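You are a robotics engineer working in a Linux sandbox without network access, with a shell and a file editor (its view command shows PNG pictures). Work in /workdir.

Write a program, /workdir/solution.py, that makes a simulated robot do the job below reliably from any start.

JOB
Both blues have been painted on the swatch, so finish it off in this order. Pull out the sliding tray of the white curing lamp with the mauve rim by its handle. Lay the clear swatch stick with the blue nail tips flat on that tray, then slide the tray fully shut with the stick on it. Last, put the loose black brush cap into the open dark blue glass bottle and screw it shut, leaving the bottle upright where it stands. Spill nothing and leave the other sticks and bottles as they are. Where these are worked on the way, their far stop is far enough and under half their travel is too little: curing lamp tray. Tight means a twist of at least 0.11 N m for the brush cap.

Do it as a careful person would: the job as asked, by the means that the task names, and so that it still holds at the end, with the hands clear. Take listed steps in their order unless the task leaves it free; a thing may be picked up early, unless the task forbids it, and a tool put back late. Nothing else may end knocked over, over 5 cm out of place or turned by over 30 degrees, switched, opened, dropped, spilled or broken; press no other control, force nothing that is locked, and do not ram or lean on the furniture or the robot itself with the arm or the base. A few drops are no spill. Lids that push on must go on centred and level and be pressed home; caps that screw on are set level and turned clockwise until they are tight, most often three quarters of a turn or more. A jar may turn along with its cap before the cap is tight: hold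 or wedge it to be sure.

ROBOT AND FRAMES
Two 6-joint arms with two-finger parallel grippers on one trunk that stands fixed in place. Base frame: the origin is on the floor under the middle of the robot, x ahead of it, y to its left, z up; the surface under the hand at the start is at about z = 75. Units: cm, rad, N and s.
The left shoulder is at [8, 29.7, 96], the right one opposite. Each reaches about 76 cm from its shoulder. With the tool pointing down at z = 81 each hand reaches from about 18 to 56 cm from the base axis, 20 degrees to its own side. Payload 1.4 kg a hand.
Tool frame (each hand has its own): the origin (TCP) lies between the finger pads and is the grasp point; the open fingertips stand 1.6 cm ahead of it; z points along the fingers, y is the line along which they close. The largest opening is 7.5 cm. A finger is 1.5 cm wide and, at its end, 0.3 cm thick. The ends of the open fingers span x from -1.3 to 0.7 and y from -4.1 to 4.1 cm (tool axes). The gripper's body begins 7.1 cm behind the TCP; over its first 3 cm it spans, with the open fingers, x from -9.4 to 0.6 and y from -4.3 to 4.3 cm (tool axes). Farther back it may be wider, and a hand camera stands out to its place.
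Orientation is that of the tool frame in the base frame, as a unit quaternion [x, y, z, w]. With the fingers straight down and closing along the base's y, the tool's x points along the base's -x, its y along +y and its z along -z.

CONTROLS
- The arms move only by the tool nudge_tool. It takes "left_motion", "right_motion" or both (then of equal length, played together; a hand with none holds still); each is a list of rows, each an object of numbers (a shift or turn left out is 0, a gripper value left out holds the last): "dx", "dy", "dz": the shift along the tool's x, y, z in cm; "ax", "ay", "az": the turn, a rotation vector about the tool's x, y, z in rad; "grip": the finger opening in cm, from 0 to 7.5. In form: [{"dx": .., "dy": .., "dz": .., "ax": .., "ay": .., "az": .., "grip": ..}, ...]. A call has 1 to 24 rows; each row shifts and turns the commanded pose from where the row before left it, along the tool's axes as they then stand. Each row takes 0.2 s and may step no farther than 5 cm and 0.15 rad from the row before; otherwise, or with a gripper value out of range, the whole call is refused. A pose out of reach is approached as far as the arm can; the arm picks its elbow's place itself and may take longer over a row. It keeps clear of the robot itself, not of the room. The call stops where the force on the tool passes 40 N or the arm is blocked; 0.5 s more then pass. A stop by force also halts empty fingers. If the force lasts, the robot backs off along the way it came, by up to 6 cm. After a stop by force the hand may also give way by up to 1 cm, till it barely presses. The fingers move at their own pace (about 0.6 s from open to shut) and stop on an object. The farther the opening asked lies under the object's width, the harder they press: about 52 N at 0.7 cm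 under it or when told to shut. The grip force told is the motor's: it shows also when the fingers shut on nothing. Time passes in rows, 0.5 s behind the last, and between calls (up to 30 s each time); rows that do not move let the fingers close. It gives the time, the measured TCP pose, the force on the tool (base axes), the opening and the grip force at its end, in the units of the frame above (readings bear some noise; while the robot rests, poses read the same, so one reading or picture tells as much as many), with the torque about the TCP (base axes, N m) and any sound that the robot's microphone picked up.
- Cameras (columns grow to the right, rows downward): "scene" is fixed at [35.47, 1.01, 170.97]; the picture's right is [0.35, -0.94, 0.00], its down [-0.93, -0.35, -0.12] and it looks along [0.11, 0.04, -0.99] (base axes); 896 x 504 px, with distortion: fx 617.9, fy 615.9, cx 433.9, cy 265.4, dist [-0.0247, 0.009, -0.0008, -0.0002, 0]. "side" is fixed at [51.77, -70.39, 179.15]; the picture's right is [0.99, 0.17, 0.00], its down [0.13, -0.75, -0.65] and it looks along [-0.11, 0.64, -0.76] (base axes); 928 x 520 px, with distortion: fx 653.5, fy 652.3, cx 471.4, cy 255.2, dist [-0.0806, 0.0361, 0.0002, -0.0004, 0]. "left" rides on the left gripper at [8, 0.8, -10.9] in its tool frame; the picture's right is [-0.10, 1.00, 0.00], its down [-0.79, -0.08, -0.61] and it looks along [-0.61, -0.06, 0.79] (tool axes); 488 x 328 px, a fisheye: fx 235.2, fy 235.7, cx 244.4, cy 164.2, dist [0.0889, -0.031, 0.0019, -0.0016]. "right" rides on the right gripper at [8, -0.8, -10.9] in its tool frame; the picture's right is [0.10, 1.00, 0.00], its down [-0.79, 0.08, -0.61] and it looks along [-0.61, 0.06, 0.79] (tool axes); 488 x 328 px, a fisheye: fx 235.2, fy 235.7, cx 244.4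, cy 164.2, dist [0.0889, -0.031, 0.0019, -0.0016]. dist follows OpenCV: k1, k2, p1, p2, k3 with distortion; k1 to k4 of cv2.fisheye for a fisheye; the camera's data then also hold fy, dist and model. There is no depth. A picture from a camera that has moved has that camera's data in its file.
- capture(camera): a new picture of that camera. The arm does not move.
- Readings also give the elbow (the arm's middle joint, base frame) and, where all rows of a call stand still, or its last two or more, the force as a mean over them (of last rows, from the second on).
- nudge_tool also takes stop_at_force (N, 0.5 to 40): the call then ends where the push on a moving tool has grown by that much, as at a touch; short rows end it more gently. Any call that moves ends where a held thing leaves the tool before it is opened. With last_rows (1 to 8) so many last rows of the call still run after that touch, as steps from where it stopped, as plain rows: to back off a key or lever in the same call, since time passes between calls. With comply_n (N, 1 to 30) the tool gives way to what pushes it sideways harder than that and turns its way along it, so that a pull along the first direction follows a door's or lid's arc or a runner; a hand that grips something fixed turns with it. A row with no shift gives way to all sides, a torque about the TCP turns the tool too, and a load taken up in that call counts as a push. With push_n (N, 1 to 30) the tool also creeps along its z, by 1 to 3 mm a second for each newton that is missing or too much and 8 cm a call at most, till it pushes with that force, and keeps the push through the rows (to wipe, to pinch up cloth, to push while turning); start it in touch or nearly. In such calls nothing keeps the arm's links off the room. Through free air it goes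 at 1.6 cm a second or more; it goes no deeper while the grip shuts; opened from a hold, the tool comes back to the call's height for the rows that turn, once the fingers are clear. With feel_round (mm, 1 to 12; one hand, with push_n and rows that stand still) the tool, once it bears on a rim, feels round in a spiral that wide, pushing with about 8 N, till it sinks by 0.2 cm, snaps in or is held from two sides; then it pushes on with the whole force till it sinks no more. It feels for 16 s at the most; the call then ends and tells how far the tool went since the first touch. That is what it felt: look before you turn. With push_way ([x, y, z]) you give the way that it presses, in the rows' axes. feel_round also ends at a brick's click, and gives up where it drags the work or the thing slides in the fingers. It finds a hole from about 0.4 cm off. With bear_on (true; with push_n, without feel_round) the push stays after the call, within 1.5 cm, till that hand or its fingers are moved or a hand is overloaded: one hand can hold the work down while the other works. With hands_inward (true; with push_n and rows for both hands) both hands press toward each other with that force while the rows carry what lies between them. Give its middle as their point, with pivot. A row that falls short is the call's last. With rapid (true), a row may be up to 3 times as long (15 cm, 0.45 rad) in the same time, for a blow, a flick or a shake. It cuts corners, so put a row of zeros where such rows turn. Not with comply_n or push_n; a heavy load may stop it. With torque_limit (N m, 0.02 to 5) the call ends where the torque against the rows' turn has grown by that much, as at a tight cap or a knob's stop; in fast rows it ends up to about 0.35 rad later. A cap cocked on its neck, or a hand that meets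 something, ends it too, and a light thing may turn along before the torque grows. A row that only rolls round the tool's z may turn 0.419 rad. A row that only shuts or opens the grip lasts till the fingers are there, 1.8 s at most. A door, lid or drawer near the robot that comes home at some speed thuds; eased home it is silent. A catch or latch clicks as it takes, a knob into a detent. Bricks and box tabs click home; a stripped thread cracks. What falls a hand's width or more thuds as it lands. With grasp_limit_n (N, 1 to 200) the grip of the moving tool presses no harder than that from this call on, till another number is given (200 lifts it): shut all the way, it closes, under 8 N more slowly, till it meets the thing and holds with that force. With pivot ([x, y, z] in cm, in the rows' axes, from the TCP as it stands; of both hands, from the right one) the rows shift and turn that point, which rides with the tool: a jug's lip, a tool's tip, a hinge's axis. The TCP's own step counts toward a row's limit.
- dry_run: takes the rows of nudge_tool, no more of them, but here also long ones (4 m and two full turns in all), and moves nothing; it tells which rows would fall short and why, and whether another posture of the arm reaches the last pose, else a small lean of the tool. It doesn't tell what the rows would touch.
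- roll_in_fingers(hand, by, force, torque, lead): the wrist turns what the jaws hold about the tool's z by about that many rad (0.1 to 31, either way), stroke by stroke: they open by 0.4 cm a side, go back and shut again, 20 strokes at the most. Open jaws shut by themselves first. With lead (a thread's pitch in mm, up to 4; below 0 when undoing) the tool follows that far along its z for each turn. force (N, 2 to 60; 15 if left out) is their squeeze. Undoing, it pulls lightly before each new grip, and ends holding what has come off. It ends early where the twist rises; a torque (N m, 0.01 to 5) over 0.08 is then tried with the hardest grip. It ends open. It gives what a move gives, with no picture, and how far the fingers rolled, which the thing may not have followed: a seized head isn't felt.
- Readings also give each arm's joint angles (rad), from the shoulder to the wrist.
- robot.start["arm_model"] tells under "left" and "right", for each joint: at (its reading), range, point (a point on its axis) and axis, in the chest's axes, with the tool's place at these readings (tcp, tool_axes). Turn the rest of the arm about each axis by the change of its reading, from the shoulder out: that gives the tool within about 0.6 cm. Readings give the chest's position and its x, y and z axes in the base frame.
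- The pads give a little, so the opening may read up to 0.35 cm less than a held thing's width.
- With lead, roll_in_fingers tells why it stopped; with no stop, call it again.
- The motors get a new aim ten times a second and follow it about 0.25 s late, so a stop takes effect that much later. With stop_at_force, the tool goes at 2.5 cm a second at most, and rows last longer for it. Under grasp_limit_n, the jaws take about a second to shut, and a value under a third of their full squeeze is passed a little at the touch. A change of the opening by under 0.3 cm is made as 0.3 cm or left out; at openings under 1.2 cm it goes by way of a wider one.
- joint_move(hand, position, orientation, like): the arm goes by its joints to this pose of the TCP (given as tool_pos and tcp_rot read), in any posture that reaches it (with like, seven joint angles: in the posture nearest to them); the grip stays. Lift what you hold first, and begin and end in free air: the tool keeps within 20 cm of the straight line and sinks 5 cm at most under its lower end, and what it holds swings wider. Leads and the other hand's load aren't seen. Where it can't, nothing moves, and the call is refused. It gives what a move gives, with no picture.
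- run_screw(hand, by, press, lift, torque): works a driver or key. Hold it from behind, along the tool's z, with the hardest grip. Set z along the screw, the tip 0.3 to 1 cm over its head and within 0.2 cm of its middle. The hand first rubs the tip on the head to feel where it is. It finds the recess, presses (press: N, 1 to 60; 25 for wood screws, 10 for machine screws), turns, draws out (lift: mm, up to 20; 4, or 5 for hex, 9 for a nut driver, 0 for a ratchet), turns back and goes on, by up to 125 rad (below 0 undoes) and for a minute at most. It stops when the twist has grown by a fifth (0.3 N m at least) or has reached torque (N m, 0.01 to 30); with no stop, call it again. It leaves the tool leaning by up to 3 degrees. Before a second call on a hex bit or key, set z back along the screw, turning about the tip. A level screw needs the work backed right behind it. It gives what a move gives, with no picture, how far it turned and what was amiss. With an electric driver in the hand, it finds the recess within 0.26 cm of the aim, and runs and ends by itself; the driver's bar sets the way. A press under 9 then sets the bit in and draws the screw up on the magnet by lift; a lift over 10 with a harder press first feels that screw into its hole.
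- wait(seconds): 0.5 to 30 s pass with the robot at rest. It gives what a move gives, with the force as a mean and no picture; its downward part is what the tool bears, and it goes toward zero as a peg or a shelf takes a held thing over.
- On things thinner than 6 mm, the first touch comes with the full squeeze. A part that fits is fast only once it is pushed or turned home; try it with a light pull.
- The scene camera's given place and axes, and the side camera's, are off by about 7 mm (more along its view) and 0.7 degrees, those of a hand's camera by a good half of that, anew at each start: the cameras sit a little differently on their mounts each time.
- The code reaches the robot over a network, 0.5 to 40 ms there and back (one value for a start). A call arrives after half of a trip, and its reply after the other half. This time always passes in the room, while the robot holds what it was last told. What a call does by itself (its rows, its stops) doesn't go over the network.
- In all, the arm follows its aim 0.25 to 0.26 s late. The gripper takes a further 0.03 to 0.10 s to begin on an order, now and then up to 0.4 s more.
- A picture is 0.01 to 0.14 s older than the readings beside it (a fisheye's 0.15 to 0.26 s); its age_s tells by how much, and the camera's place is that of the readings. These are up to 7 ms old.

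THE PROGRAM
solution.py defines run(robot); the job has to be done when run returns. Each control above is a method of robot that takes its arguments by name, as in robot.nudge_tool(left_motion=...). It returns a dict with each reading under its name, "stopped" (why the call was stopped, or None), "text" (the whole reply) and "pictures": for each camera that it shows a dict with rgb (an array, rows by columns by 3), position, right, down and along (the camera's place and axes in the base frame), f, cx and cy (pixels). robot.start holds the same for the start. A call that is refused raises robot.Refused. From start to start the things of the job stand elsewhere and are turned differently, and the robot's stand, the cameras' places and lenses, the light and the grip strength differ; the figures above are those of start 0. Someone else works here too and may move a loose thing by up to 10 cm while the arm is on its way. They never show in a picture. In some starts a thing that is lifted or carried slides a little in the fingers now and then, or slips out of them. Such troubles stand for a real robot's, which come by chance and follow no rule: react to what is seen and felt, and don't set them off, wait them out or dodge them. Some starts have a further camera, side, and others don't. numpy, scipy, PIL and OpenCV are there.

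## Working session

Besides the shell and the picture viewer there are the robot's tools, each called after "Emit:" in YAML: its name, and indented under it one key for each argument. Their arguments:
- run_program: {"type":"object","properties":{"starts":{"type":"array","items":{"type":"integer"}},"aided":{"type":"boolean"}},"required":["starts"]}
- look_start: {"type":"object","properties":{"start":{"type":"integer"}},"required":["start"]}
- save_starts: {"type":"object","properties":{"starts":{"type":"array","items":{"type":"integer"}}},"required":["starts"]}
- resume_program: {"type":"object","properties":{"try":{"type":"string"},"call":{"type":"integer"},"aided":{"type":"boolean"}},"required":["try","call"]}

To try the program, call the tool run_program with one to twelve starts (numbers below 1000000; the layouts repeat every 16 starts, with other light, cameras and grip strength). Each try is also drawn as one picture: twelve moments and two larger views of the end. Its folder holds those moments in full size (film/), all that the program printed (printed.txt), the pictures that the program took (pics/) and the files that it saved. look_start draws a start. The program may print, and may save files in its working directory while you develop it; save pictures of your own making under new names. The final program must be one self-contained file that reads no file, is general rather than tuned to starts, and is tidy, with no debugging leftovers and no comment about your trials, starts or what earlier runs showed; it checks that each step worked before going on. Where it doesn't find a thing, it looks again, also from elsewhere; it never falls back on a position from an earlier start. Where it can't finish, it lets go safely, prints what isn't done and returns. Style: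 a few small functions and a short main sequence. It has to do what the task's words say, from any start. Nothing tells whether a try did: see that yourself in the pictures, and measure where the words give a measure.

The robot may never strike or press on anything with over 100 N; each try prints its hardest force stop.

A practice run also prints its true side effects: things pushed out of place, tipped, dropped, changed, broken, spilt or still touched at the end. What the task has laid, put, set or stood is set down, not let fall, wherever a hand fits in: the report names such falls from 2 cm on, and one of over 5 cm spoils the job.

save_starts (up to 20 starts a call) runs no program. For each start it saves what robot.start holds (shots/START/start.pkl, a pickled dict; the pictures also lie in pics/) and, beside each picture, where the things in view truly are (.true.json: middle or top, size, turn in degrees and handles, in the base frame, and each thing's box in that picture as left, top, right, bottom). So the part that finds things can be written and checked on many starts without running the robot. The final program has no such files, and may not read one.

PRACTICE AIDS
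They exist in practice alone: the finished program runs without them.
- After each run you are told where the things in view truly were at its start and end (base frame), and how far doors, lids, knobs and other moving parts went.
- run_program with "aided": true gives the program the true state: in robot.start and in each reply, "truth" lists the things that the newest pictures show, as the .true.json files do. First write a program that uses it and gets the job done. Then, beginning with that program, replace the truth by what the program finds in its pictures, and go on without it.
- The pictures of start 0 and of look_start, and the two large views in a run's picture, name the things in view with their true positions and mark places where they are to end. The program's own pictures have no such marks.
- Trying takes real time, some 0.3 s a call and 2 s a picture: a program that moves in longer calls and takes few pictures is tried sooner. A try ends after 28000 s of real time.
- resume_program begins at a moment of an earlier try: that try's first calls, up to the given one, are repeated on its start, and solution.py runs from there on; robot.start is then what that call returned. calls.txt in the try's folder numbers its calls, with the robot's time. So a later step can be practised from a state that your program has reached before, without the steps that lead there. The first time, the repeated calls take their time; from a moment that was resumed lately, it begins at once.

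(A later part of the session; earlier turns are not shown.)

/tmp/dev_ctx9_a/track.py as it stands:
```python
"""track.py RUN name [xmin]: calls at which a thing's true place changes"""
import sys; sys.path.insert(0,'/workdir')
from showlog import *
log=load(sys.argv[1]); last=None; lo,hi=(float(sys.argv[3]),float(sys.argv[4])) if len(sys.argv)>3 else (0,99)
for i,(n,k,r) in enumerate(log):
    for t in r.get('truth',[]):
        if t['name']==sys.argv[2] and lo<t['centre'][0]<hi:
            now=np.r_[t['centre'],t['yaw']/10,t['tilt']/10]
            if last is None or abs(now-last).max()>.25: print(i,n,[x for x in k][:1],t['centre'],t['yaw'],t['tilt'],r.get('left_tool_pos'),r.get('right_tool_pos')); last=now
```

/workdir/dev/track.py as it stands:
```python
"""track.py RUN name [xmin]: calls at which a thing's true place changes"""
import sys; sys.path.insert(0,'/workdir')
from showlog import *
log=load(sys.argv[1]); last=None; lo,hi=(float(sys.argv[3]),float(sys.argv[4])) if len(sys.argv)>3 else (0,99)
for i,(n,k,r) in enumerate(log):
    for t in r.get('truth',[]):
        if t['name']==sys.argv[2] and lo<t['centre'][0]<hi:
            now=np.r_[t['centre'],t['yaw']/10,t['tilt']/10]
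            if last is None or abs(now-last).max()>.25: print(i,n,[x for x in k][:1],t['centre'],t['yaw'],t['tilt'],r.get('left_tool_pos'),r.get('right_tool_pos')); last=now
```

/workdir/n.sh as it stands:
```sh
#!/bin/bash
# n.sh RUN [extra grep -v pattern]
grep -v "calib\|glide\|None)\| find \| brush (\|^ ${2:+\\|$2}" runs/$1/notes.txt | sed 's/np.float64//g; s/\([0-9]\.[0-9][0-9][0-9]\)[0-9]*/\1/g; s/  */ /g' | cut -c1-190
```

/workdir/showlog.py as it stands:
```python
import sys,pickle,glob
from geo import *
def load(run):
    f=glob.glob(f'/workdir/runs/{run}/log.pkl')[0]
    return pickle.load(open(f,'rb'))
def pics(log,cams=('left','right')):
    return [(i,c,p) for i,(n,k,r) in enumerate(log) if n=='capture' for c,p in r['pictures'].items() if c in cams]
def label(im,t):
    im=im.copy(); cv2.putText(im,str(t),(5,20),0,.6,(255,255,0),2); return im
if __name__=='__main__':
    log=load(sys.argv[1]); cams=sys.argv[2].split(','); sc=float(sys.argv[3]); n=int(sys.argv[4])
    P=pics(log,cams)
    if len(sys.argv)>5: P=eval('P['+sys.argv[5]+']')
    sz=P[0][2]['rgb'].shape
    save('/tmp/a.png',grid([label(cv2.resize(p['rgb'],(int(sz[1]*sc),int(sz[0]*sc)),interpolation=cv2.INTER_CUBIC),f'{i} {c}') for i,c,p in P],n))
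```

Emit:
run_program:
  starts: [102,114,37,111,115,108,110,101]
  aided: true

```text
start 102: the program ran to its end; ended at 744 s after 604 calls; force stops 0; side effects: none; picture: runs/038_start102/film.png
truly, at the start (base frame, cm): curing lamp tray middle [70.7, 14.5, 76.2], slid to 0.0 (shut 0.0, open 12.5); blue swatch stick middle [35.9, 24.7, 75.2], turned 13.0 degrees; curing lamp bed top [72.0, 14.5, 76.2], turned -90.0 degrees; blue polish bottle middle [39.3, -1.8, 77.6], turned -28.0 degrees; brush cap middle [41.7, -10.2, 75.9], turned -90.0 degrees; yellow swatch stick middle [59.5, -2.4, 75.3], turned 179.0 degrees; brush cap middle [57.8, -22.4, 76.0], turned -47.0 degrees; practice tip stick middle [51.3, 40.3, 75.2], turned -90.0 degrees; green swatch stick middle [58.1, -26.3, 75.3], turned -177.0 degrees; thirty second button middle [67.5, 18.1, 84.3], slid to -0.0 (shut 0.0, open 0.2); sixty second button middle [67.5, 14.5, 84.3], slid to -0.0 (shut 0.0, open 0.2); practice tip stick middle [54.4, 40.2, 75.2], turned -92.0 degrees; ninety-nine second button middle [67.5, 10.9, 84.3], slid to -0.0 (shut 0.0, open 0.2)
truly, at the end (base frame, cm): curing lamp tray middle [70.6, 14.7, 76.2], slid to 0.0 (shut 0.0, open 12.5); blue swatch stick middle [71.1, 14.7, 76.4], turned -49.0 degrees; blue polish bottle middle [39.2, -1.4, 77.6], turned -38.0 degrees; practice tip stick middle [51.3, 40.3, 75.2], turned -90.0 degrees; practice tip stick middle [54.4, 40.2, 75.2], turned -92.0 degrees; purple swatch stick middle [57.6, -43.5, 75.3], turned -178.0 degrees; practice tip stick middle [57.5, 39.0, 75.2], turned -89.0 degrees; pink swatch stick middle [57.8, -37.2, 75.3], turned -179.0 degrees; lint-free wipe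 middle [55.6, -51.6, 75.0], its own corners [[52.2, -48.7, 75.0], [52.8, -54.9, 75.0], [59.0, -54.5, 75.0], [58.4, -48.3, 75.0]], 100% lying open; orange swatch stick middle [58.2, -40.3, 75.3], turned 178.0 degrees; lint-free wipe middle [53.9, -59.1, 75.0], its own corners [[51.1, -55.6, 75.0], [50.5, -61.8, 75.1], [56.7, -62.6, 75.0], [57.3, -56.4, 75.1]], 100% lying open; brush cap middle [57.8, -22.4, 76.0], turned -47.0 degrees; green swatch stick middle [58.1, -26.3, 75.3], turned -177.0 degrees; dryer fan middle [67.6, 37.5, 83.2], turned to -0.0 degrees (shut 0.0, open 360.0); cleanser dispenser lid middle [68.2, -52.5, 85.0], turned to 0.0 degrees (shut 0.0, open 125.0)
truly, parts that move: curing lamp tray slides from 0 (shut) to 125 (open) mm: 0 at the start, 0 to 117.8 on the way, 0 at the end; thirty second button slides from 0 (shut) to 2 (open) mm: -0 at the start, -0 to -0 on the way, -0 at the end; sixty second button slides from 0 (shut) to 2 (open) mm: -0 at the start, -0 to -0 on the way, -0 at the end; ninety-nine second button slides from 0 (shut) to 2 (open) mm: -0 at the start, -0 to -0 on the way, -0 at the end; dryer fan turns from 0 (shut) to 360 (open) degrees: -0 at the start, -0 to -0 on the way, -0 at the end; dryer switch turns from -12 (shut) to 12 (open) degrees: -12 at the start, -12 to -12 on the way, -12 at the end; cleanser dispenser lid turns from 0 (shut) to 125 (open) degrees: 0 at the start, 0 to 0 on the way, 0 at the end
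Done.

start 114: the program ran to its end; ended at 1197 s after 997 calls; force stops 1, the hardest at 40 N; side effects: none; picture: runs/038_start114/film.png
truly, at the start (base frame, cm): curing lamp tray middle [70.7, 9.5, 76.2], slid to 0.0 (shut 0.0, open 12.5); blue swatch stick middle [32.1, 6.1, 75.2], turned -165.0 degrees; blue polish bottle middle [43.3, -6.2, 77.6], turned 44.0 degrees; brush cap middle [41.7, -15.2, 75.9], turned -90.0 degrees; practice tip stick middle [51.3, 35.3, 75.2], turned -90.0 degrees; yellow swatch stick middle [59.5, -7.4, 75.3], turned 179.0 degrees; practice tip stick middle [54.4, 35.2, 75.2], turned -92.0 degrees; brush cap middle [57.8, -27.4, 76.0], turned -47.0 degrees; green swatch stick middle [58.1, -31.3, 75.3], turned -177.0 degrees; practice tip stick middle [57.5, 34.0, 75.2], turned -89.0 degrees; ninety-nine second button middle [67.5, 5.9, 84.3], slid to -0.0 (shut 0.0, open 0.2); spray bottle middle [61.6, 72.0, 100.5], turned -160.0 degrees; sixty second button middle [67.5, 9.5, 84.3], slid to -0.0 (shut 0.0, open 0.2); blue gel bottle middle [65.4, -28.9, 77.7], turned -4.0 degrees
truly, at the end (base frame, cm): curing lamp tray middle [71.2, 9.5, 76.2], slid to -0.0 (shut 0.0, open 12.5); blue swatch stick middle [71.9, 9.6, 76.4], turned 129.0 degrees; curing lamp bed top [72.4, 9.4, 76.2], turned -92.0 degrees; blue polish bottle middle [43.3, -5.9, 77.6], turned 34.0 degrees; practice tip stick middle [51.3, 35.3, 75.2], turned -90.0 degrees; practice tip stick middle [54.4, 35.2, 75.2], turned -92.0 degrees; pink swatch stick middle [57.8, -42.2, 75.3], turned -179.0 degrees; orange swatch stick middle [58.2, -45.3, 75.3], turned 178.0 degrees; purple swatch stick middle [57.6, -48.5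, 75.3], turned -178.0 degrees; brush cap middle [57.8, -27.4, 76.0], turned -47.0 degrees; green swatch stick middle [58.1, -31.3, 75.3], turned -177.0 degrees; practice tip stick middle [57.5, 34.0, 75.2], turned -89.0 degrees; lint-free wipe middle [55.6, -56.6, 75.0], its own corners [[52.2, -53.7, 75.0], [52.8, -59.9, 75.0], [59.0, -59.5, 75.0], [58.4, -53.3, 75.0]], 100% lying open; lint-free wipe middle [53.9, -64.1, 75.0], its own corners [[51.1, -60.6, 75.0], [50.5, -66.8, 75.1], [56.7, -67.6, 75.0], [57.3, -61.4, 75.1]], 100% lying open; brush cap middle [43.3, -5.9, 79.2], turned -12.0 degrees; dryer fan middle [67.6, 32.5, 83.2], turned to -0.0 degrees (shut 0.0, open 360.0)
truly, parts that move: curing lamp tray slides from 0 (shut) to 125 (open) mm: 0 at the start, 0 to 121.4 on the way, -0 at the end; ninety-nine second button slides from 0 (shut) to 2 (open) mm: -0 at the start, -0 to -0 on the way, -0 at the end; sixty second button slides from 0 (shut) to 2 (open) mm: -0 at the start, -0 to -0 on the way, -0 at the end; dryer fan turns from 0 (shut) to 360 (open) degrees: -0 at the start, -0 to -0 on the way, -0 at the end; thirty second button slides from 0 (shut) to 2 (open) mm: -0 at the start, -0 to -0 on the way, -0 at the end; dryer switch turns from -12 (shut) to 12 (open) degrees: -12 at the start, -12 to -12 on the way, -12 at the end
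load_lamp: the stick doesn't get onto the tray
Done.

start 37: the program ran to its end; ended at 678 s after 543 calls; force stops 0; side effects: none; picture: runs/038_start37/film.png
truly, at the start (base frame, cm): curing lamp tray middle [70.7, 4.5, 76.2], slid to 0.0 (shut 0.0, open 12.5); blue swatch stick middle [28.2, 13.2, 75.2], turned 93.0 degrees; curing lamp bed top [72.0, 4.5, 76.2], turned -90.0 degrees; blue polish bottle middle [31.5, -14.3, 77.6], turned -42.0 degrees; brush cap middle [41.7, -20.2, 75.9], turned -90.0 degrees; yellow swatch stick middle [59.5, -12.4, 75.3], turned 179.0 degrees; brush cap middle [57.8, -32.4, 76.0], turned -47.0 degrees; green swatch stick middle [58.1, -36.3, 75.3], turned -177.0 degrees; practice tip stick middle [51.3, 30.3, 75.2], turned -90.0 degrees; practice tip stick middle [54.4, 30.2, 75.2], turned -92.0 degrees; ninety-nine second button middle [67.5, 0.9, 84.3], slid to -0.0 (shut 0.0, open 0.2); blue gel bottle middle [65.4, -33.9, 77.7], turned -4.0 degrees; practice tip stick middle [57.5, 29.0, 75.2], turned -89.0 degrees; flowered work mat middle [65.8, -33.0, 75.1], turned -90.0 degrees; sixty second button middle [67.5, 4.5, 84.3], slid to -0.0 (shut 0.0, open 0.2); thirty second button middle [67.5, 8.1, 84.3], slid to -0.0 (shut 0.0, open 0.2)
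truly, at the end (base frame, cm): curing lamp tray middle [70.2, 4.6, 76.2], slid to 0.0 (shut 0.0, open 12.5); blue swatch stick middle [70.9, 4.6, 76.4], turned 130.0 degrees; curing lamp bed top [71.5, 4.6, 76.2], turned -90.0 degrees; blue polish bottle middle [31.7, -13.9, 77.6], turned -54.0 degrees; brush cap middle [31.7, -13.9, 79.2], turned -28.0 degrees; practice tip stick middle [51.3, 30.3, 75.2], turned -90.0 degrees; brush cap middle [57.8, -32.4, 76.0], turned -47.0 degrees; practice tip stick middle [54.4, 30.2, 75.2], turned -92.0 degrees; pink swatch stick middle [57.8, -47.2, 75.3], turned -179.0 degrees; green swatch stick middle [58.1, -36.3, 75.3], turned -177.0 degrees; orange swatch stick middle [58.1, -50.3, 75.3], turned 178.0 degrees; practice tip stick middle [57.5, 29.0, 75.2], turned -89.0 degrees; spray bottle middle [61.6, 67.0, 100.5], turned -160.0 degrees; lint-free wipe middle [55.6, -61.6, 75.0], its own corners [[52.2, -58.7, 75.0], [52.8, -64.9, 75.0], [59.0, -64.5, 75.0], [58.4, -58.3, 75.0]], 100% lying open; brush cap middle [68.1, -39.6, 79.3], turned -117.0 degrees; blue gel bottle middle [65.4, -33.9, 77.7], turned -4.0 degrees
truly, parts that move: curing lamp tray slides from 0 (shut) to 125 (open) mm: 0 at the start, 0 to 118.8 on the way, 0 at the end; ninety-nine second button slides from 0 (shut) to 2 (open) mm: -0 at the start, -0 to -0 on the way, -0 at the end; sixty second button slides from 0 (shut) to 2 (open) mm: -0 at the start, -0 to -0 on the way, -0 at the end; thirty second button slides from 0 (shut) to 2 (open) mm: -0 at the start, -0 to -0 on the way, -0 at the end; dryer fan turns from 0 (shut) to 360 (open) degrees: -0 at the start, -0 to -0 on the way, -0 at the end; dryer switch turns from -12 (shut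) to 12 (open) degrees: -12 at the start, -12 to -12 on the way, -12 at the end
Done.

start 111: the program ran to its end; ended at 695 s after 595 calls; force stops 0; side effects: none; picture: runs/038_start111/film.png
truly, at the start (base frame, cm): curing lamp tray middle [65.7, 9.5, 76.2], slid to 0.0 (shut 0.0, open 12.5); blue swatch stick middle [39.5, 5.4, 75.2], turned 152.0 degrees; curing lamp bed top [67.0, 9.5, 76.2], turned -90.0 degrees; blue polish bottle middle [42.4, -20.7, 77.6], turned -96.0 degrees; brush cap middle [36.7, -15.2, 75.9], turned -90.0 degrees; yellow swatch stick middle [54.5, -7.4, 75.3], turned 179.0 degrees; brush cap middle [52.8, -27.4, 76.0], turned -47.0 degrees; practice tip stick middle [46.3, 35.3, 75.2], turned -90.0 degrees; thirty second button middle [62.5, 13.1, 84.3], slid to -0.0 (shut 0.0, open 0.2); green swatch stick middle [53.1, -31.3, 75.3], turned -177.0 degrees; sixty second button middle [62.5, 9.5, 84.3], slid to -0.0 (shut 0.0, open 0.2); ninety-nine second button middle [62.5, 5.9, 84.3], slid to -0.0 (shut 0.0, open 0.2); practice tip stick middle [49.4, 35.2, 75.2], turned -92.0 degrees; practice tip stick middle [52.5, 34.0, 75.2], turned -89.0 degrees; blue gel bottle middle [60.4, -28.9, 77.7], turned -4.0 degrees; flowered work mat middle [60.8, -28.0, 75.1], turned -90.0 degrees
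truly, at the end (base frame, cm): curing lamp tray middle [65.4, 9.7, 76.2], slid to 0.0 (shut 0.0, open 12.5); blue swatch stick middle [69.0, 8.3, 76.4], turned 131.0 degrees; blue polish bottle middle [42.4, -20.3, 77.6], turned -91.0 degrees; brush cap middle [42.4, -20.3, 79.2], turned -10.0 degrees; practice tip stick middle [46.3, 35.3, 75.2], turned -90.0 degrees; practice tip stick middle [49.4, 35.2, 75.2], turned -92.0 degrees; pink swatch stick middle [52.8, -42.2, 75.3], turned -179.0 degrees; orange swatch stick middle [53.2, -45.3, 75.3], turned 178.0 degrees; purple swatch stick middle [52.6, -48.5, 75.3], turned -178.0 degrees; brush cap middle [52.8, -27.4, 76.0], turned -47.0 degrees; green swatch stick middle [53.1, -31.3, 75.3], turned -177.0 degrees; practice tip stick middle [52.5, 34.0, 75.2], turned -89.0 degrees; lint-free wipe middle [50.6, -56.6, 75.0], its own corners [[47.2, -53.7, 75.0], [47.8, -59.9, 75.0], [54.0, -59.5, 75.0], [53.4, -53.3, 75.0]], 100% lying open; lint-free wipe middle [48.9, -64.1, 75.0], its own corners [[46.1, -60.6, 75.0], [45.5, -66.8, 75.1], [51.7, -67.6, 75.0], [52.3, -61.4, 75.1]], 100% lying open; dryer fan middle [62.6, 32.5, 83.2], turned to -0.0 degrees (shut 0.0, open 360.0); brush cap middle [63.1, -34.6, 79.3], turned -117.0 degrees
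truly, parts that move: curing lamp tray slides from 0 (shut) to 125 (open) mm: 0 at the start, 0 to 117.9 on the way, 0 at the end; thirty second button slides from 0 (shut) to 2 (open) mm: -0 at the start, -0 to -0 on the way, -0 at the end; sixty second button slides from 0 (shut) to 2 (open) mm: -0 at the start, -0 to -0 on the way, -0 at the end; ninety-nine second button slides from 0 (shut) to 2 (open) mm: -0 at the start, -0 to -0 on the way, -0 at the end; dryer fan turns from 0 (shut) to 360 (open) degrees: -0 at the start, -0 to -0 on the way, -0 at the end; dryer switch turns from -12 (shut) to 12 (open) degrees: -12 at the start, -12 to -12 on the way, -12 at the end
Done.

start 115: the program ran to its end; ended at 664 s after 526 calls; force stops 0; side effects: none; picture: runs/038_start115/film.png
truly, at the start (base frame, cm): curing lamp tray middle [70.7, 14.5, 76.2], slid to 0.0 (shut 0.0, open 12.5); blue swatch stick middle [35.1, 25.3, 75.2], turned -42.0 degrees; curing lamp bed top [72.0, 14.5, 76.2], turned -90.0 degrees; blue polish bottle middle [39.4, -16.6, 77.6], turned -28.0 degrees; brush cap middle [41.7, -10.2, 75.9], turned -90.0 degrees; practice tip stick middle [51.3, 40.3, 75.2], turned -90.0 degrees; brush cap middle [57.8, -22.4, 76.0], turned -47.0 degrees; thirty second button middle [67.5, 18.1, 84.3], slid to -0.0 (shut 0.0, open 0.2); sixty second button middle [67.5, 14.5, 84.3], slid to -0.0 (shut 0.0, open 0.2); practice tip stick middle [54.4, 40.2, 75.2], turned -92.0 degrees; ninety-nine second button middle [67.5, 10.9, 84.3], slid to -0.0 (shut 0.0, open 0.2); yellow swatch stick middle [59.5, -2.4, 75.3], turned 179.0 degrees; practice tip stick middle [57.5, 39.0, 75.2], turned -89.0 degrees; green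 swatch stick middle [58.1, -26.3, 75.3], turned -177.0 degrees; dryer fan middle [67.6, 37.5, 83.2], turned to -0.0 degrees (shut 0.0, open 360.0); blue gel bottle middle [65.4, -23.9, 77.7], turned -4.0 degrees
truly, at the end (base frame, cm): curing lamp tray middle [70.8, 14.6, 76.2], slid to -0.0 (shut 0.0, open 12.5); blue swatch stick middle [71.4, 14.6, 76.4], turned -50.0 degrees; blue polish bottle middle [39.4, -16.2, 77.6], turned -38.0 degrees; brush cap middle [39.4, -16.2, 79.2], turned -16.0 degrees; practice tip stick middle [51.3, 40.3, 75.2], turned -90.0 degrees; practice tip stick middle [54.4, 40.2, 75.2], turned -92.0 degrees; purple swatch stick middle [57.6, -43.5, 75.3], turned -178.0 degrees; pink swatch stick middle [57.8, -37.2, 75.3], turned -179.0 degrees; lint-free wipe middle [55.6, -51.6, 75.0], its own corners [[52.2, -48.7, 75.0], [52.8, -54.9, 75.0], [59.0, -54.5, 75.0], [58.4, -48.3, 75.0]], 100% lying open; orange swatch stick middle [58.2, -40.3, 75.3], turned 178.0 degrees; practice tip stick middle [57.5, 39.0, 75.2], turned -89.0 degrees; lint-free wipe middle [53.9, -59.1, 75.0], its own corners [[51.1, -55.6, 75.0], [50.5, -61.8, 75.1], [56.7, -62.6, 75.0], [57.3, -56.4, 75.1]], 100% lying open; brush cap middle [57.8, -22.4, 76.0], turned -47.0 degrees; green swatch stick middle [58.1, -26.3, 75.3], turned -177.0 degrees; dryer fan middle [67.6, 37.5, 83.2], turned to -0.0 degrees (shut 0.0, open 360.0); cleanser dispenser lid middle [68.2, -52.5, 85.0], turned to 0.0 degrees (shut 0.0, open 125.0)
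truly, parts that move: curing lamp tray slides from 0 (shut) to 125 (open) mm: 0 at the start, 0 to 125 on the way, -0 at the end; thirty second button slides from 0 (shut) to 2 (open) mm: -0 at the start, -0 to -0 on the way, -0 at the end; sixty second button slides from 0 (shut) to 2 (open) mm: -0 at the start, -0 to -0 on the way, -0 at the end; ninety-nine second button slides from 0 (shut) to 2 (open) mm: -0 at the start, -0 to -0 on the way, -0 at the end; dryer fan turns from 0 (shut) to 360 (open) degrees: -0 at the start, -0 to -0 on the way, -0 at the end; dryer switch turns from -12 (shut) to 12 (open) degrees: -12 at the start, -12 to -12 on the way, -12 at the end; cleanser dispenser lid turns from 0 (shut) to 125 (open) degrees: 0 at the start, 0 to 0 on the way, 0 at the end
Done.

start 108: the program ran to its end; ended at 678 s after 572 calls; force stops 0; side effects: none; picture: runs/038_start108/film.png
truly, at the start (base frame, cm): curing lamp tray middle [70.7, 9.5, 76.2], slid to 0.0 (shut 0.0, open 12.5); blue swatch stick middle [46.4, 11.6, 75.2], turned 104.0 degrees; curing lamp bed top [72.0, 9.5, 76.2], turned -90.0 degrees; blue polish bottle middle [35.9, -4.1, 77.6], turned -83.0 degrees; brush cap middle [41.7, -15.2, 75.9], turned -90.0 degrees; practice tip stick middle [51.3, 35.3, 75.2], turned -90.0 degrees; practice tip stick middle [54.4, 35.2, 75.2], turned -92.0 degrees; practice tip stick middle [57.5, 34.0, 75.2], turned -89.0 degrees; yellow swatch stick middle [59.5, -7.4, 75.3], turned 179.0 degrees; thirty second button middle [67.5, 13.1, 84.3], slid to -0.0 (shut 0.0, open 0.2); brush cap middle [57.8, -27.4, 76.0], turned -47.0 degrees; sixty second button middle [67.5, 9.5, 84.3], slid to -0.0 (shut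 0.0, open 0.2); dryer fan middle [67.6, 32.5, 83.2], turned to -0.0 degrees (shut 0.0, open 360.0); ninety-nine second button middle [67.5, 5.9, 84.3], slid to -0.0 (shut 0.0, open 0.2); green swatch stick middle [58.1, -31.3, 75.3], turned -177.0 degrees; nail dryer middle [68.0, 32.5, 79.9], turned -90.0 degrees
truly, at the end (base frame, cm): curing lamp tray middle [70.9, 9.5, 76.2], slid to -0.0 (shut 0.0, open 12.5); blue swatch stick middle [71.3, 9.6, 76.4], turned 129.0 degrees; curing lamp bed top [72.2, 9.5, 76.2], turned -91.0 degrees; blue polish bottle middle [36.2, -3.8, 77.6], turned -77.0 degrees; practice tip stick middle [51.3, 35.3, 75.2], turned -90.0 degrees; practice tip stick middle [54.4, 35.2, 75.2], turned -92.0 degrees; pink swatch stick middle [57.8, -42.2, 75.3], turned -179.0 degrees; purple swatch stick middle [57.6, -48.5, 75.3], turned -178.0 degrees; orange swatch stick middle [58.2, -45.3, 75.3], turned 178.0 degrees; practice tip stick middle [57.5, 34.0, 75.2], turned -89.0 degrees; brush cap middle [57.8, -27.4, 76.0], turned -47.0 degrees; green swatch stick middle [58.1, -31.3, 75.3], turned -177.0 degrees; lint-free wipe middle [55.6, -56.6, 75.0], its own corners [[52.2, -53.7, 75.0], [52.8, -59.8, 75.0], [59.0, -59.5, 75.0], [58.4, -53.3, 75.0]], 100% lying open; lint-free wipe middle [53.9, -64.1, 75.0], its own corners [[51.1, -60.6, 75.0], [50.5, -66.8, 75.1], [56.7, -67.6, 75.0], [57.3, -61.4, 75.1]], 100% lying open; brush cap middle [36.2, -3.8, 79.2], turned 6.0 degrees; dryer fan middle [67.6, 32.5, 83.2], turned to -0.0 degrees (shut 0.0, open 360.0)
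truly, parts that move: curing lamp tray slides from 0 (shut) to 125 (open) mm: 0 at the start, 0 to 123.2 on the way, -0 at the end; thirty second button slides from 0 (shut) to 2 (open) mm: -0 at the start, -0 to -0 on the way, -0 at the end; sixty second button slides from 0 (shut) to 2 (open) mm: -0 at the start, -0 to -0 on the way, -0 at the end; dryer fan turns from 0 (shut) to 360 (open) degrees: -0 at the start, -0 to -0 on the way, -0 at the end; ninety-nine second button slides from 0 (shut) to 2 (open) mm: -0 at the start, -0 to -0 on the way, -0 at the end; dryer switch turns from -12 (shut) to 12 (open) degrees: -12 at the start, -12 to -12 on the way, -12 at the end
Done.

start 110: the program ran to its end; ended at 644 s after 558 calls; force stops 0; side effects: none; picture: runs/038_start110/film.png
truly, at the start (base frame, cm): curing lamp tray middle [70.7, 9.5, 76.2], slid to 0.0 (shut 0.0, open 12.5); blue swatch stick middle [27.3, 14.4, 75.2], turned 125.0 degrees; curing lamp bed top [72.0, 9.5, 76.2], turned -90.0 degrees; blue polish bottle middle [40.8, -3.5, 77.6], turned 19.0 degrees; brush cap middle [41.7, -15.2, 75.9], turned -90.0 degrees; practice tip stick middle [51.3, 35.3, 75.2], turned -90.0 degrees; practice tip stick middle [54.4, 35.2, 75.2], turned -92.0 degrees; thirty second button middle [67.5, 13.1, 84.3], slid to -0.0 (shut 0.0, open 0.2); sixty second button middle [67.5, 9.5, 84.3], slid to -0.0 (shut 0.0, open 0.2); ninety-nine second button middle [67.5, 5.9, 84.3], slid to -0.0 (shut 0.0, open 0.2); practice tip stick middle [57.5, 34.0, 75.2], turned -89.0 degrees; yellow swatch stick middle [59.5, -7.4, 75.3], turned 179.0 degrees; dryer fan middle [67.6, 32.5, 83.2], turned to -0.0 degrees (shut 0.0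, open 360.0); brush cap middle [57.8, -27.4, 76.0], turned -47.0 degrees
truly, at the end (base frame, cm): curing lamp tray middle [70.2, 9.7, 76.2], slid to 0.0 (shut 0.0, open 12.5); blue swatch stick middle [73.6, 8.8, 76.4], turned 129.0 degrees; curing lamp bed top [71.5, 9.7, 76.2], turned -91.0 degrees; blue polish bottle middle [40.7, -3.0, 77.6], turned 24.0 degrees; practice tip stick middle [51.3, 35.3, 75.2], turned -90.0 degrees; practice tip stick middle [54.4, 35.2, 75.2], turned -92.0 degrees; pink swatch stick middle [57.8, -42.2, 75.3], turned -179.0 degrees; orange swatch stick middle [58.2, -45.3, 75.3], turned 178.0 degrees; purple swatch stick middle [57.6, -48.5, 75.3], turned -178.0 degrees; practice tip stick middle [57.5, 34.0, 75.2], turned -89.0 degrees; brush cap middle [57.8, -27.4, 76.0], turned -47.0 degrees; green swatch stick middle [58.1, -31.3, 75.3], turned -177.0 degrees; lint-free wipe middle [55.6, -56.6, 75.0], its own corners [[52.2, -53.7, 75.0], [52.8, -59.9, 75.0], [59.0, -59.5, 75.0], [58.4, -53.3, 75.0]], 100% lying open; lint-free wipe middle [53.9, -64.1, 75.0], its own corners [[51.1, -60.6, 75.0], [50.5, -66.8, 75.1], [56.7, -67.6, 75.0], [57.3, -61.4, 75.1]], 100% lying open; dryer fan middle [67.6, 32.5, 83.2], turned to -0.0 degrees (shut 0.0, open 360.0); spray bottle middle [61.6, 72.0, 100.5], turned -160.0 degrees
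truly, parts that move: curing lamp tray slides from 0 (shut) to 125 (open) mm: 0 at the start, 0 to 112.8 on the way, 0 at the end; thirty second button slides from 0 (shut) to 2 (open) mm: -0 at the start, -0 to -0 on the way, -0 at the end; sixty second button slides from 0 (shut) to 2 (open) mm: -0 at the start, -0 to -0 on the way, -0 at the end; ninety-nine second button slides from 0 (shut) to 2 (open) mm: -0 at the start, -0 to -0 on the way, -0 at the end; dryer fan turns from 0 (shut) to 360 (open) degrees: -0 at the start, -0 to -0 on the way, -0 at the end; dryer switch turns from -12 (shut) to 12 (open) degrees: -12 at the start, -12 to -12 on the way, -12 at the end
Done.

start 101: the program ran to its end; ended at 323 s after 245 calls; force stops 0; side effects: none; picture: runs/038_start101/film.png
truly, at the start (base frame, cm): curing lamp tray middle [70.7, 4.5, 76.2], slid to 0.0 (shut 0.0, open 12.5); blue swatch stick middle [28.2, 13.2, 75.2], turned 93.0 degrees; blue polish bottle middle [31.5, -14.3, 77.6], turned -42.0 degrees; brush cap middle [41.7, -20.2, 75.9], turned -90.0 degrees; yellow swatch stick middle [59.5, -12.4, 75.3], turned 179.0 degrees; practice tip stick middle [51.3, 30.3, 75.2], turned -90.0 degrees; brush cap middle [57.8, -32.4, 76.0], turned -47.0 degrees; practice tip stick middle [54.4, 30.2, 75.2], turned -92.0 degrees; ninety-nine second button middle [67.5, 0.9, 84.3], slid to -0.0 (shut 0.0, open 0.2); spray bottle middle [61.6, 67.0, 100.5], turned -160.0 degrees; green swatch stick middle [58.1, -36.3, 75.3], turned -177.0 degrees; sixty second button middle [67.5, 4.5, 84.3], slid to -0.0 (shut 0.0, open 0.2); practice tip stick middle [57.5, 29.0, 75.2], turned -89.0 degrees; thirty second button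 middle [67.5, 8.1, 84.3], slid to -0.0 (shut 0.0, open 0.2); blue gel bottle middle [65.4, -33.9, 77.7], turned -4.0 degrees
truly, at the end (base frame, cm): curing lamp tray middle [58.5, 4.5, 76.2], slid to 12.07 (shut 0.0, open 12.5); blue swatch stick middle [47.5, 6.5, 75.2], turned 95.0 degrees; curing lamp bed top [59.8, 4.5, 76.2], turned -90.0 degrees; blue polish bottle middle [31.5, -14.3, 77.6], turned -42.0 degrees; brush cap middle [41.7, -20.2, 75.9], turned -90.0 degrees; practice tip stick middle [51.3, 30.3, 75.2], turned -90.0 degrees; brush cap middle [57.8, -32.4, 76.0], turned -47.0 degrees; pink swatch stick middle [57.8, -47.2, 75.3], turned -179.0 degrees; practice tip stick middle [54.4, 30.2, 75.2], turned -92.0 degrees; green swatch stick middle [58.1, -36.3, 75.3], turned -177.0 degrees; orange swatch stick middle [58.1, -50.3, 75.3], turned 178.0 degrees; purple swatch stick middle [57.5, -53.5, 75.3], turned -178.0 degrees; practice tip stick middle [57.5, 29.0, 75.2], turned -89.0 degrees; lint-free wipe middle [55.6, -61.6, 75.0], its own corners [[52.2, -58.7, 75.0], [52.8, -64.9, 75.0], [59.0, -64.5, 75.0], [58.4, -58.3, 75.0]], 100% lying open; spray bottle middle [61.6, 67.0, 100.5], turned -160.0 degrees; brush cap middle [68.1, -39.6, 79.3], turned -117.0 degrees
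truly, parts that move: curing lamp tray slides from 0 (shut) to 125 (open) mm: 0 at the start, 0 to 120.9 on the way, 120.7 at the end; ninety-nine second button slides from 0 (shut) to 2 (open) mm: -0 at the start, -0 to -0 on the way, -0 at the end; sixty second button slides from 0 (shut) to 2 (open) mm: -0 at the start, -0 to -0 on the way, -0 at the end; thirty second button slides from 0 (shut) to 2 (open) mm: -0 at the start, -0 to -0 on the way, -0 at the end; dryer fan turns from 0 (shut) to 360 (open) degrees: -0 at the start, -0 to -0 on the way, -0 at the end; dryer switch turns from -12 (shut) to 12 (open) degrees: -12 at the start, -12 to -12 on the way, -12 at the end
load_lamp: the hand can't get at the swatch stick
load_lamp: the hand can't get at the swatch stick
load_lamp: the hand can't get at the swatch stick
load_lamp: the hand can't get at the swatch stick
Not done: shut the stick into the lamp, put the cap into the bottle, screw the cap tight
```

```bash
cd /workdir; ./s.sh 038 | cut -c1-620; ./n.sh 038_start101 "settle\|lower\|bear" | sed -n '/pulled 11/,$p' | head -30; python3 dev/track.py 038_start101 "blue swatch stick"; ./n.sh 038_start114 "settle\|lower\|bear" | sed -n '/pulled 1/,/STEP put/p' | head -70
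```

```text
038_start101 L5 |0 |48 p-0.08 tray 12.1 lamp 61.6 F6.4/3.1 p11.86 took1.01 STOP152:left tool bed0.00 170FAILED load_lamp the hand can't get at the swatch stick p11.86 bed0.00 193FAILED load_lamp the hand can't get at the swatch stick p11.90 bed0.00 216FAILED load_lamp the hand can't get at the swatch stick p11.90 bed0.00 239FAILED load_lamp the hand can't get at the swatch stick end cap [41.7, -20.2, 75.9] 77.1 91 -90.0 bottle [31.5, -14.3, 77.6] 0 -42.0
038_start102 L6 |0 |48 p-0.25 tray 11.8 lamp 60.9 F7.8/2.2 p11.48 took1.00 took1.00 bed0.88 p11.48 255 thud tray -0.0 lamp 61.7 F-9.8/5.4 p-0.21 |280 took1.76 m m d0.7 d0.7 d0.6 m d4.9 |409 0.02 0.05 0.05 0.07 0.06 0.06 0.07 0.05 0.23 0.23 end cap [39.2, -1.4, 79.2] 82.7 0 -10.0 bottle [39.2, -1.4, 77.6] 0 -38.0
038_start108 L12 |0 |48 took1.01 STOP75:left tool p-0.21 tray 12.3 lamp 61.7 F7.1/2.8 p12.07 took0.97 bed0.80 p12.11 252 thud tray -0.0 lamp 62.0 F-9.3/4.5 p-0.13 |277 took1.76 m m d0.5 d0.7 d4.8 |374 0.05 0.05 0.06 0.08 0.05 0.08 0.07 0.06 0.05 0.22 0.24 end cap [36.2, -3.8, 79.2] 82.7 0 6.0 bottle [36.2, -3.8, 77.6] 0 -77.0
038_start110 L14 |0 |48 p-0.25 tray 11.3 lamp 60.6 F8.3/2.3 p11.02 took1.05 took0.98 bed0.82 p10.98 tray -0.0 lamp 61.3 F-10.3/4.9 p-0.21 |282 took1.78 m m d0.7 d0.6 d4.7 |365 0.03 0.07 0.09 0.07 0.07 0.07 0.05 0.06 0.23 0.36 end cap [40.7, -3.0, 79.2] 82.7 0 5.0 bottle [40.7, -3.0, 77.6] 0 24.0
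038_start111 L15 |0 |48 took0.98 p-0.13 tray 11.8 lamp 56.0 F7.5/2.3 p11.51 took1.01 bed0.83 p11.55 256 thud tray -0.0 lamp 56.5 F-8.9/5.0 p-0.29 |281 took1.78 took1.71 m m d4.7 |395 0.01 0.06 0.06 0.06 0.08 0.11 0.08 0.07 0.06 0.09 0.20 0.30 end cap [42.4, -20.3, 79.2] 82.7 0 -10.0 bottle [42.4, -20.3, 77.6] 0 -91.0
038_start114 L2 |0 |48 p-0.13 tray 12.1 lamp 61.7 F6.8/3.4 p12.23 took0.98 STOP158:left tool took0.98 STOP190:stopped in row 3 (left hand): the force on the tool pa took0.98 STOP221:left tool took1.01 STOP253:left tool took0.98 STOP284:left tool took0.98 STOP315:left tool took0.98 STOP347:left tool 351FAILED load_lamp the stick doesn't get onto the tray p12.27 took1.08 took1.01 STOP422:left tool took1.15 took1.15 took1.01 STOP513:left tool took1.01 bed0.83 p12.23 tray -0.0 lamp 62.3 F-10.8/5.0 p-0.17 |633 took1.78 m m d3.9 d0.7 d0.6 m m d4.7 |800 0.02 0.03 0.04 0.06 0.07 0.03 0.06 0.01 0.20 0.21 end cap [43.3, -5
038_start115 L3 |0 |48 p-0.34 tray 12.5 lamp 61.6 F5.8/3.1 p12.19 took1.01 bed0.87 p12.15 223 thud tray -0.0 lamp 61.8 F-8.4/4.6 p-0.13 |249 took1.77 m m d4.3 |330 0.05 0.06 0.07 -0.00 0.03 0.08 0.03 0.03 0.23 0.27 end cap [39.4, -16.2, 79.2] 82.7 0 -16.0 bottle [39.4, -16.2, 77.6] 0 -38.0
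038_start37 L5 |0 |48 p-0.25 tray 11.9 lamp 61.3 F8.6/2.5 p11.61 took0.97 bed0.82 p11.48 222 thud tray -0.0 lamp 61.3 F-10.1/4.9 p-0.17 |247 took1.76 m m d0.7 d0.7 d4.9 |338 0.03 0.03 0.01 0.02 0.05 0.05 0.05 0.05 0.03 0.18 0.27 0.33 end cap [31.7, -13.9, 79.2] 82.7 0 -28.0 bottle [31.7, -13.9, 77.6] 0 -54.0
130 pulled 11.859
140 approach swatch stick 0.860 [28. 12.92 75. 92.5 ] [28. 13.21 75. 93. ]
148 touch [ 0.17 -0.17 0.2 ] [-3.2 2.5 12.5]
149 took 1.01 12.4 [ 0.11 -0.34 0.21]
152 STOP nudge_tool stopped in row 21 (left hand): the held thing left the tool; the commanded pose is now the measured one
152 
160 on bed 0.0 -4.121 8.478 -6.876 -6.876 -179.0
170 FAILED load_lamp the hand can't get at the swatch stick
171 TRUE failed cap [41.7, -20.2, 75.9] 77.1 91 -90.0 bottle [31.5, -14.3, 77.6] 0 -42.0
175 sight lamp's rim 0.888 [61.38 4.8 75. 1. ]
179 sight tray's handle 0.775 [49.52 4.63 75. 1.5 ]
179 pulled 11.858
183 on bed 0.0 -4.180 8.419 -6.814 -6.814 -178.5
193 FAILED load_lamp the hand can't get at the swatch stick
194 TRUE failed cap [41.7, -20.2, 75.9] 77.1 91 -90.0 bottle [31.5, -14.3, 77.6] 0 -42.0
198 sight lamp's rim 0.893 [61.34 4.84 75. 0.5 ]
202 sight tray's handle 0.782 [49.44 4.66 75. 1. ]
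202 pulled 11.899
206 on bed 0.0 -4.121 8.478 -6.876 -6.876 -179.0
216 FAILED load_lamp the hand can't get at the swatch stick
217 TRUE failed cap [41.7, -20.2, 75.9] 77.1 91 -90.0 bottle [31.5, -14.3, 77.6] 0 -42.0
221 sight lamp's rim 0.893 [61.34 4.76 75. 0.5 ]
225 sight tray's handle 0.796 [49.44 4.62 75. 1. ]
225 pulled 11.899
229 on bed 0.0 -4.121 8.478 -6.876 -6.876 -179.0
239 FAILED load_lamp the hand can't get at the swatch stick
240 TRUE failed cap [41.7, -20.2, 75.9] 77.1 91 -90.0 bottle [31.5, -14.3, 77.6] 0 -42.0
245 TRUE end cap [41.7, -20.2, 75.9] 77.1 91 -90.0 bottle [31.5, -14.3, 77.6] 0 -42.0
0 start [] [28.2, 13.2, 75.2] 93.0 0 [27.24, 44.81, 99.74] [30.97, -12.16, 95.95]
151 nudge_tool ['left_motion'] [28.4, 13.2, 78.3] 93.0 1 [28.06, 13.45, 80.01] [27.8, -41.96, 100.07]
152 nudge_tool ['left_motion'] [47.5, 6.5, 75.2] 95.0 0 [50.55, 6.99, 80.24] [27.81, -41.96, 100.06]
131 pulled 12.229
146 approach swatch stick 0.876 [ 32.41 5.46 75. -165. ] [ 32.29 5.63 75. -165. ]
154 touch [ 0.12 0.08 -0.03] [ 1.4 -1. 3.9]
155 took 0.98 27.8 [ 0.18 0.03 -0.03]
158 STOP nudge_tool stopped in row 3 (left hand): the held thing left the tool; the commanded pose is now the measured one
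158 
177 approach swatch stick 0.880 [ 32.45 5.71 75. -170.5 ] [ 32.33 5.96 75. -169.5 ]
185 touch [ 0.11 -0.1 -0.01] [ 1.3 -0.9 4.4]
186 slow fingers 0.869 1.15
187 took 0.98 25.1 [ 0.04 0.03 -0.03]
190 STOP nudge_tool stopped in row 3 (left hand): the force on the tool passed its limit at 40 N (the readings are from after the stop); the commanded pose is now the measured one
190 
209 approach swatch stick 0.871 [ 32.59 6.5 75. -174. ] [ 32.34 6.63 75. -174.5 ]
217 touch [-0.15 0.19 -0.02] [-1.5 1.8 5.7]
218 took 0.98 23.5 [ 0.03 -0.12 -0.03]
221 STOP nudge_tool stopped in row 5 (left hand): the held thing left the tool; the commanded pose is now the measured one
221 
240 approach swatch stick 0.871 [ 33.13 9.66 75. 172. ] [ 32.96 9.79 75. 171.5 ]
248 touch [ 0.07 -0.07 -0.06] [0.3 1.1 4. ]
249 slow fingers 0.869 1.08
250 took 1.01 8.6 [ 0.14 -0.09 -0.05]
253 STOP nudge_tool stopped in row 4 (left hand): the held thing left the tool; the commanded pose is now the measured one
253 
272 approach swatch stick 0.862 [ 33.5 11.12 75. 165. ] [ 33.29 11.37 75. 165.5 ]
280 touch [ 0.19 -0.05 -0.06] [ 2.7 -0.6 3.8]
281 took 0.98 26.7 [ 0.18 -0.06 -0.08]
284 STOP nudge_tool stopped in row 3 (left hand): the held thing left the tool; the commanded pose is now the measured one
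284 
303 approach swatch stick 0.865 [ 33.63 11.66 75. 161.5 ] [ 33.46 11.87 75. 162. ]
311 touch [ 0.16 -0.03 -0.05] [0.4 1.1 3.7]
312 took 0.98 23.1 [ 0.14 -0.13 -0.07]
315 STOP nudge_tool stopped in row 3 (left hand): the held thing left the tool; the commanded pose is now the measured one
315 
334 approach swatch stick 0.860 [ 33.88 12.54 75. 157.5 ] [ 33.71 12.75 75. 158. ]
342 touch [ 0.16 -0.16 -0.07] [-0.4 0.7 4.5]
343 slow fingers 0.869 1.08
344 took 0.98 22.9 [ 0.16 -0.15 -0.07]
347 STOP nudge_tool stopped in row 3 (left hand): the held thing left the tool; the commanded pose is now the measured one
347 
351 FAILED load_lamp the stick doesn't get onto the tray
352 TRUE failed cap [41.7, -15.2, 75.9] 77.1 91 -90.0 bottle [43.3, -6.2, 77.6] 0 44.0
361 sight lamp's rim 0.893 [61.88 9.06 75. -0.5 ]
365 sight tray's handle 0.789 [49.61 9.05 75. 0. ]
365 pulled 12.269
380 approach swatch stick 0.866 [ 33.88 12.92 75. 155.5 ] [ 33.75 13.13 75. 155. ]
388 touch [ 0.14 -0.12 -0.07] [-0.3 1. 4.2]
389 slow fingers 0.869 1.12
390 took 1.08 0.8 [ 0.13 -0.16 -0.07]
410 approach swatch stick 0.863 [ 33.92 13. 75. 155. ] [ 33.75 13.21 75. 156.5 ]
418 touch [ 0.03 -0.03 -0.08] [-1.3 0.6 4.3]
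419 took 1.01 9.3 [ 0.02 -0.07 -0.07]
422 STOP nudge_tool stopped in row 3 (left hand): the held thing left the tool; the commanded pose is now the measured one
422 
441 approach swatch stick 0.866 [ 34.13 14.08 75. 150. ] [ 34. 14.33 75. 150.5 ]
449 touch [ 0.16 -0.14 -0.08] [ 0.7 -1.6 3.1]
450 slow fingers 0.869 1.15
451 took 1.15 0.1 [ 0.14 -0.22 -0.08]
471 approach swatch stick 0.869 [ 34.13 14.12 75. 150. ] [ 34. 14.33 75. 150.5 ]
479 touch [ 0.1 -0.02 -0.09] [2.1 0.1 4.5]
480 slow fingers 0.869 1.15
481 took 1.15 1.5 [ 0.1 0. -0.1]
501 approach swatch stick 0.865 [ 34.21 14.33 75. 149.5 ] [ 34.04 14.5 75. 150.5 ]
509 touch [ 0.15 0. -0.07] [-0.5 -0.1 6.5]
510 took 1.01 9.1 [ 0.17 -0.01 -0.07]
513 STOP nudge_tool stopped in row 8 (left hand): the held thing left the tool; the commanded pose is now the measured one
513 
527 approach swatch stick 0.856 [ 36.45 21.96 75. 112. ] [ 36.37 22.17 75. 112.5 ]
535 touch [ 0.01 -0.06 0. ] [-0.5 -0.1 6.5]
536 took 1.01 9.3 [ 0.03 -0.08 0.01]
544 laid [59.27 9.14 76.2 ] [-10.3 3.1 3.3]
```

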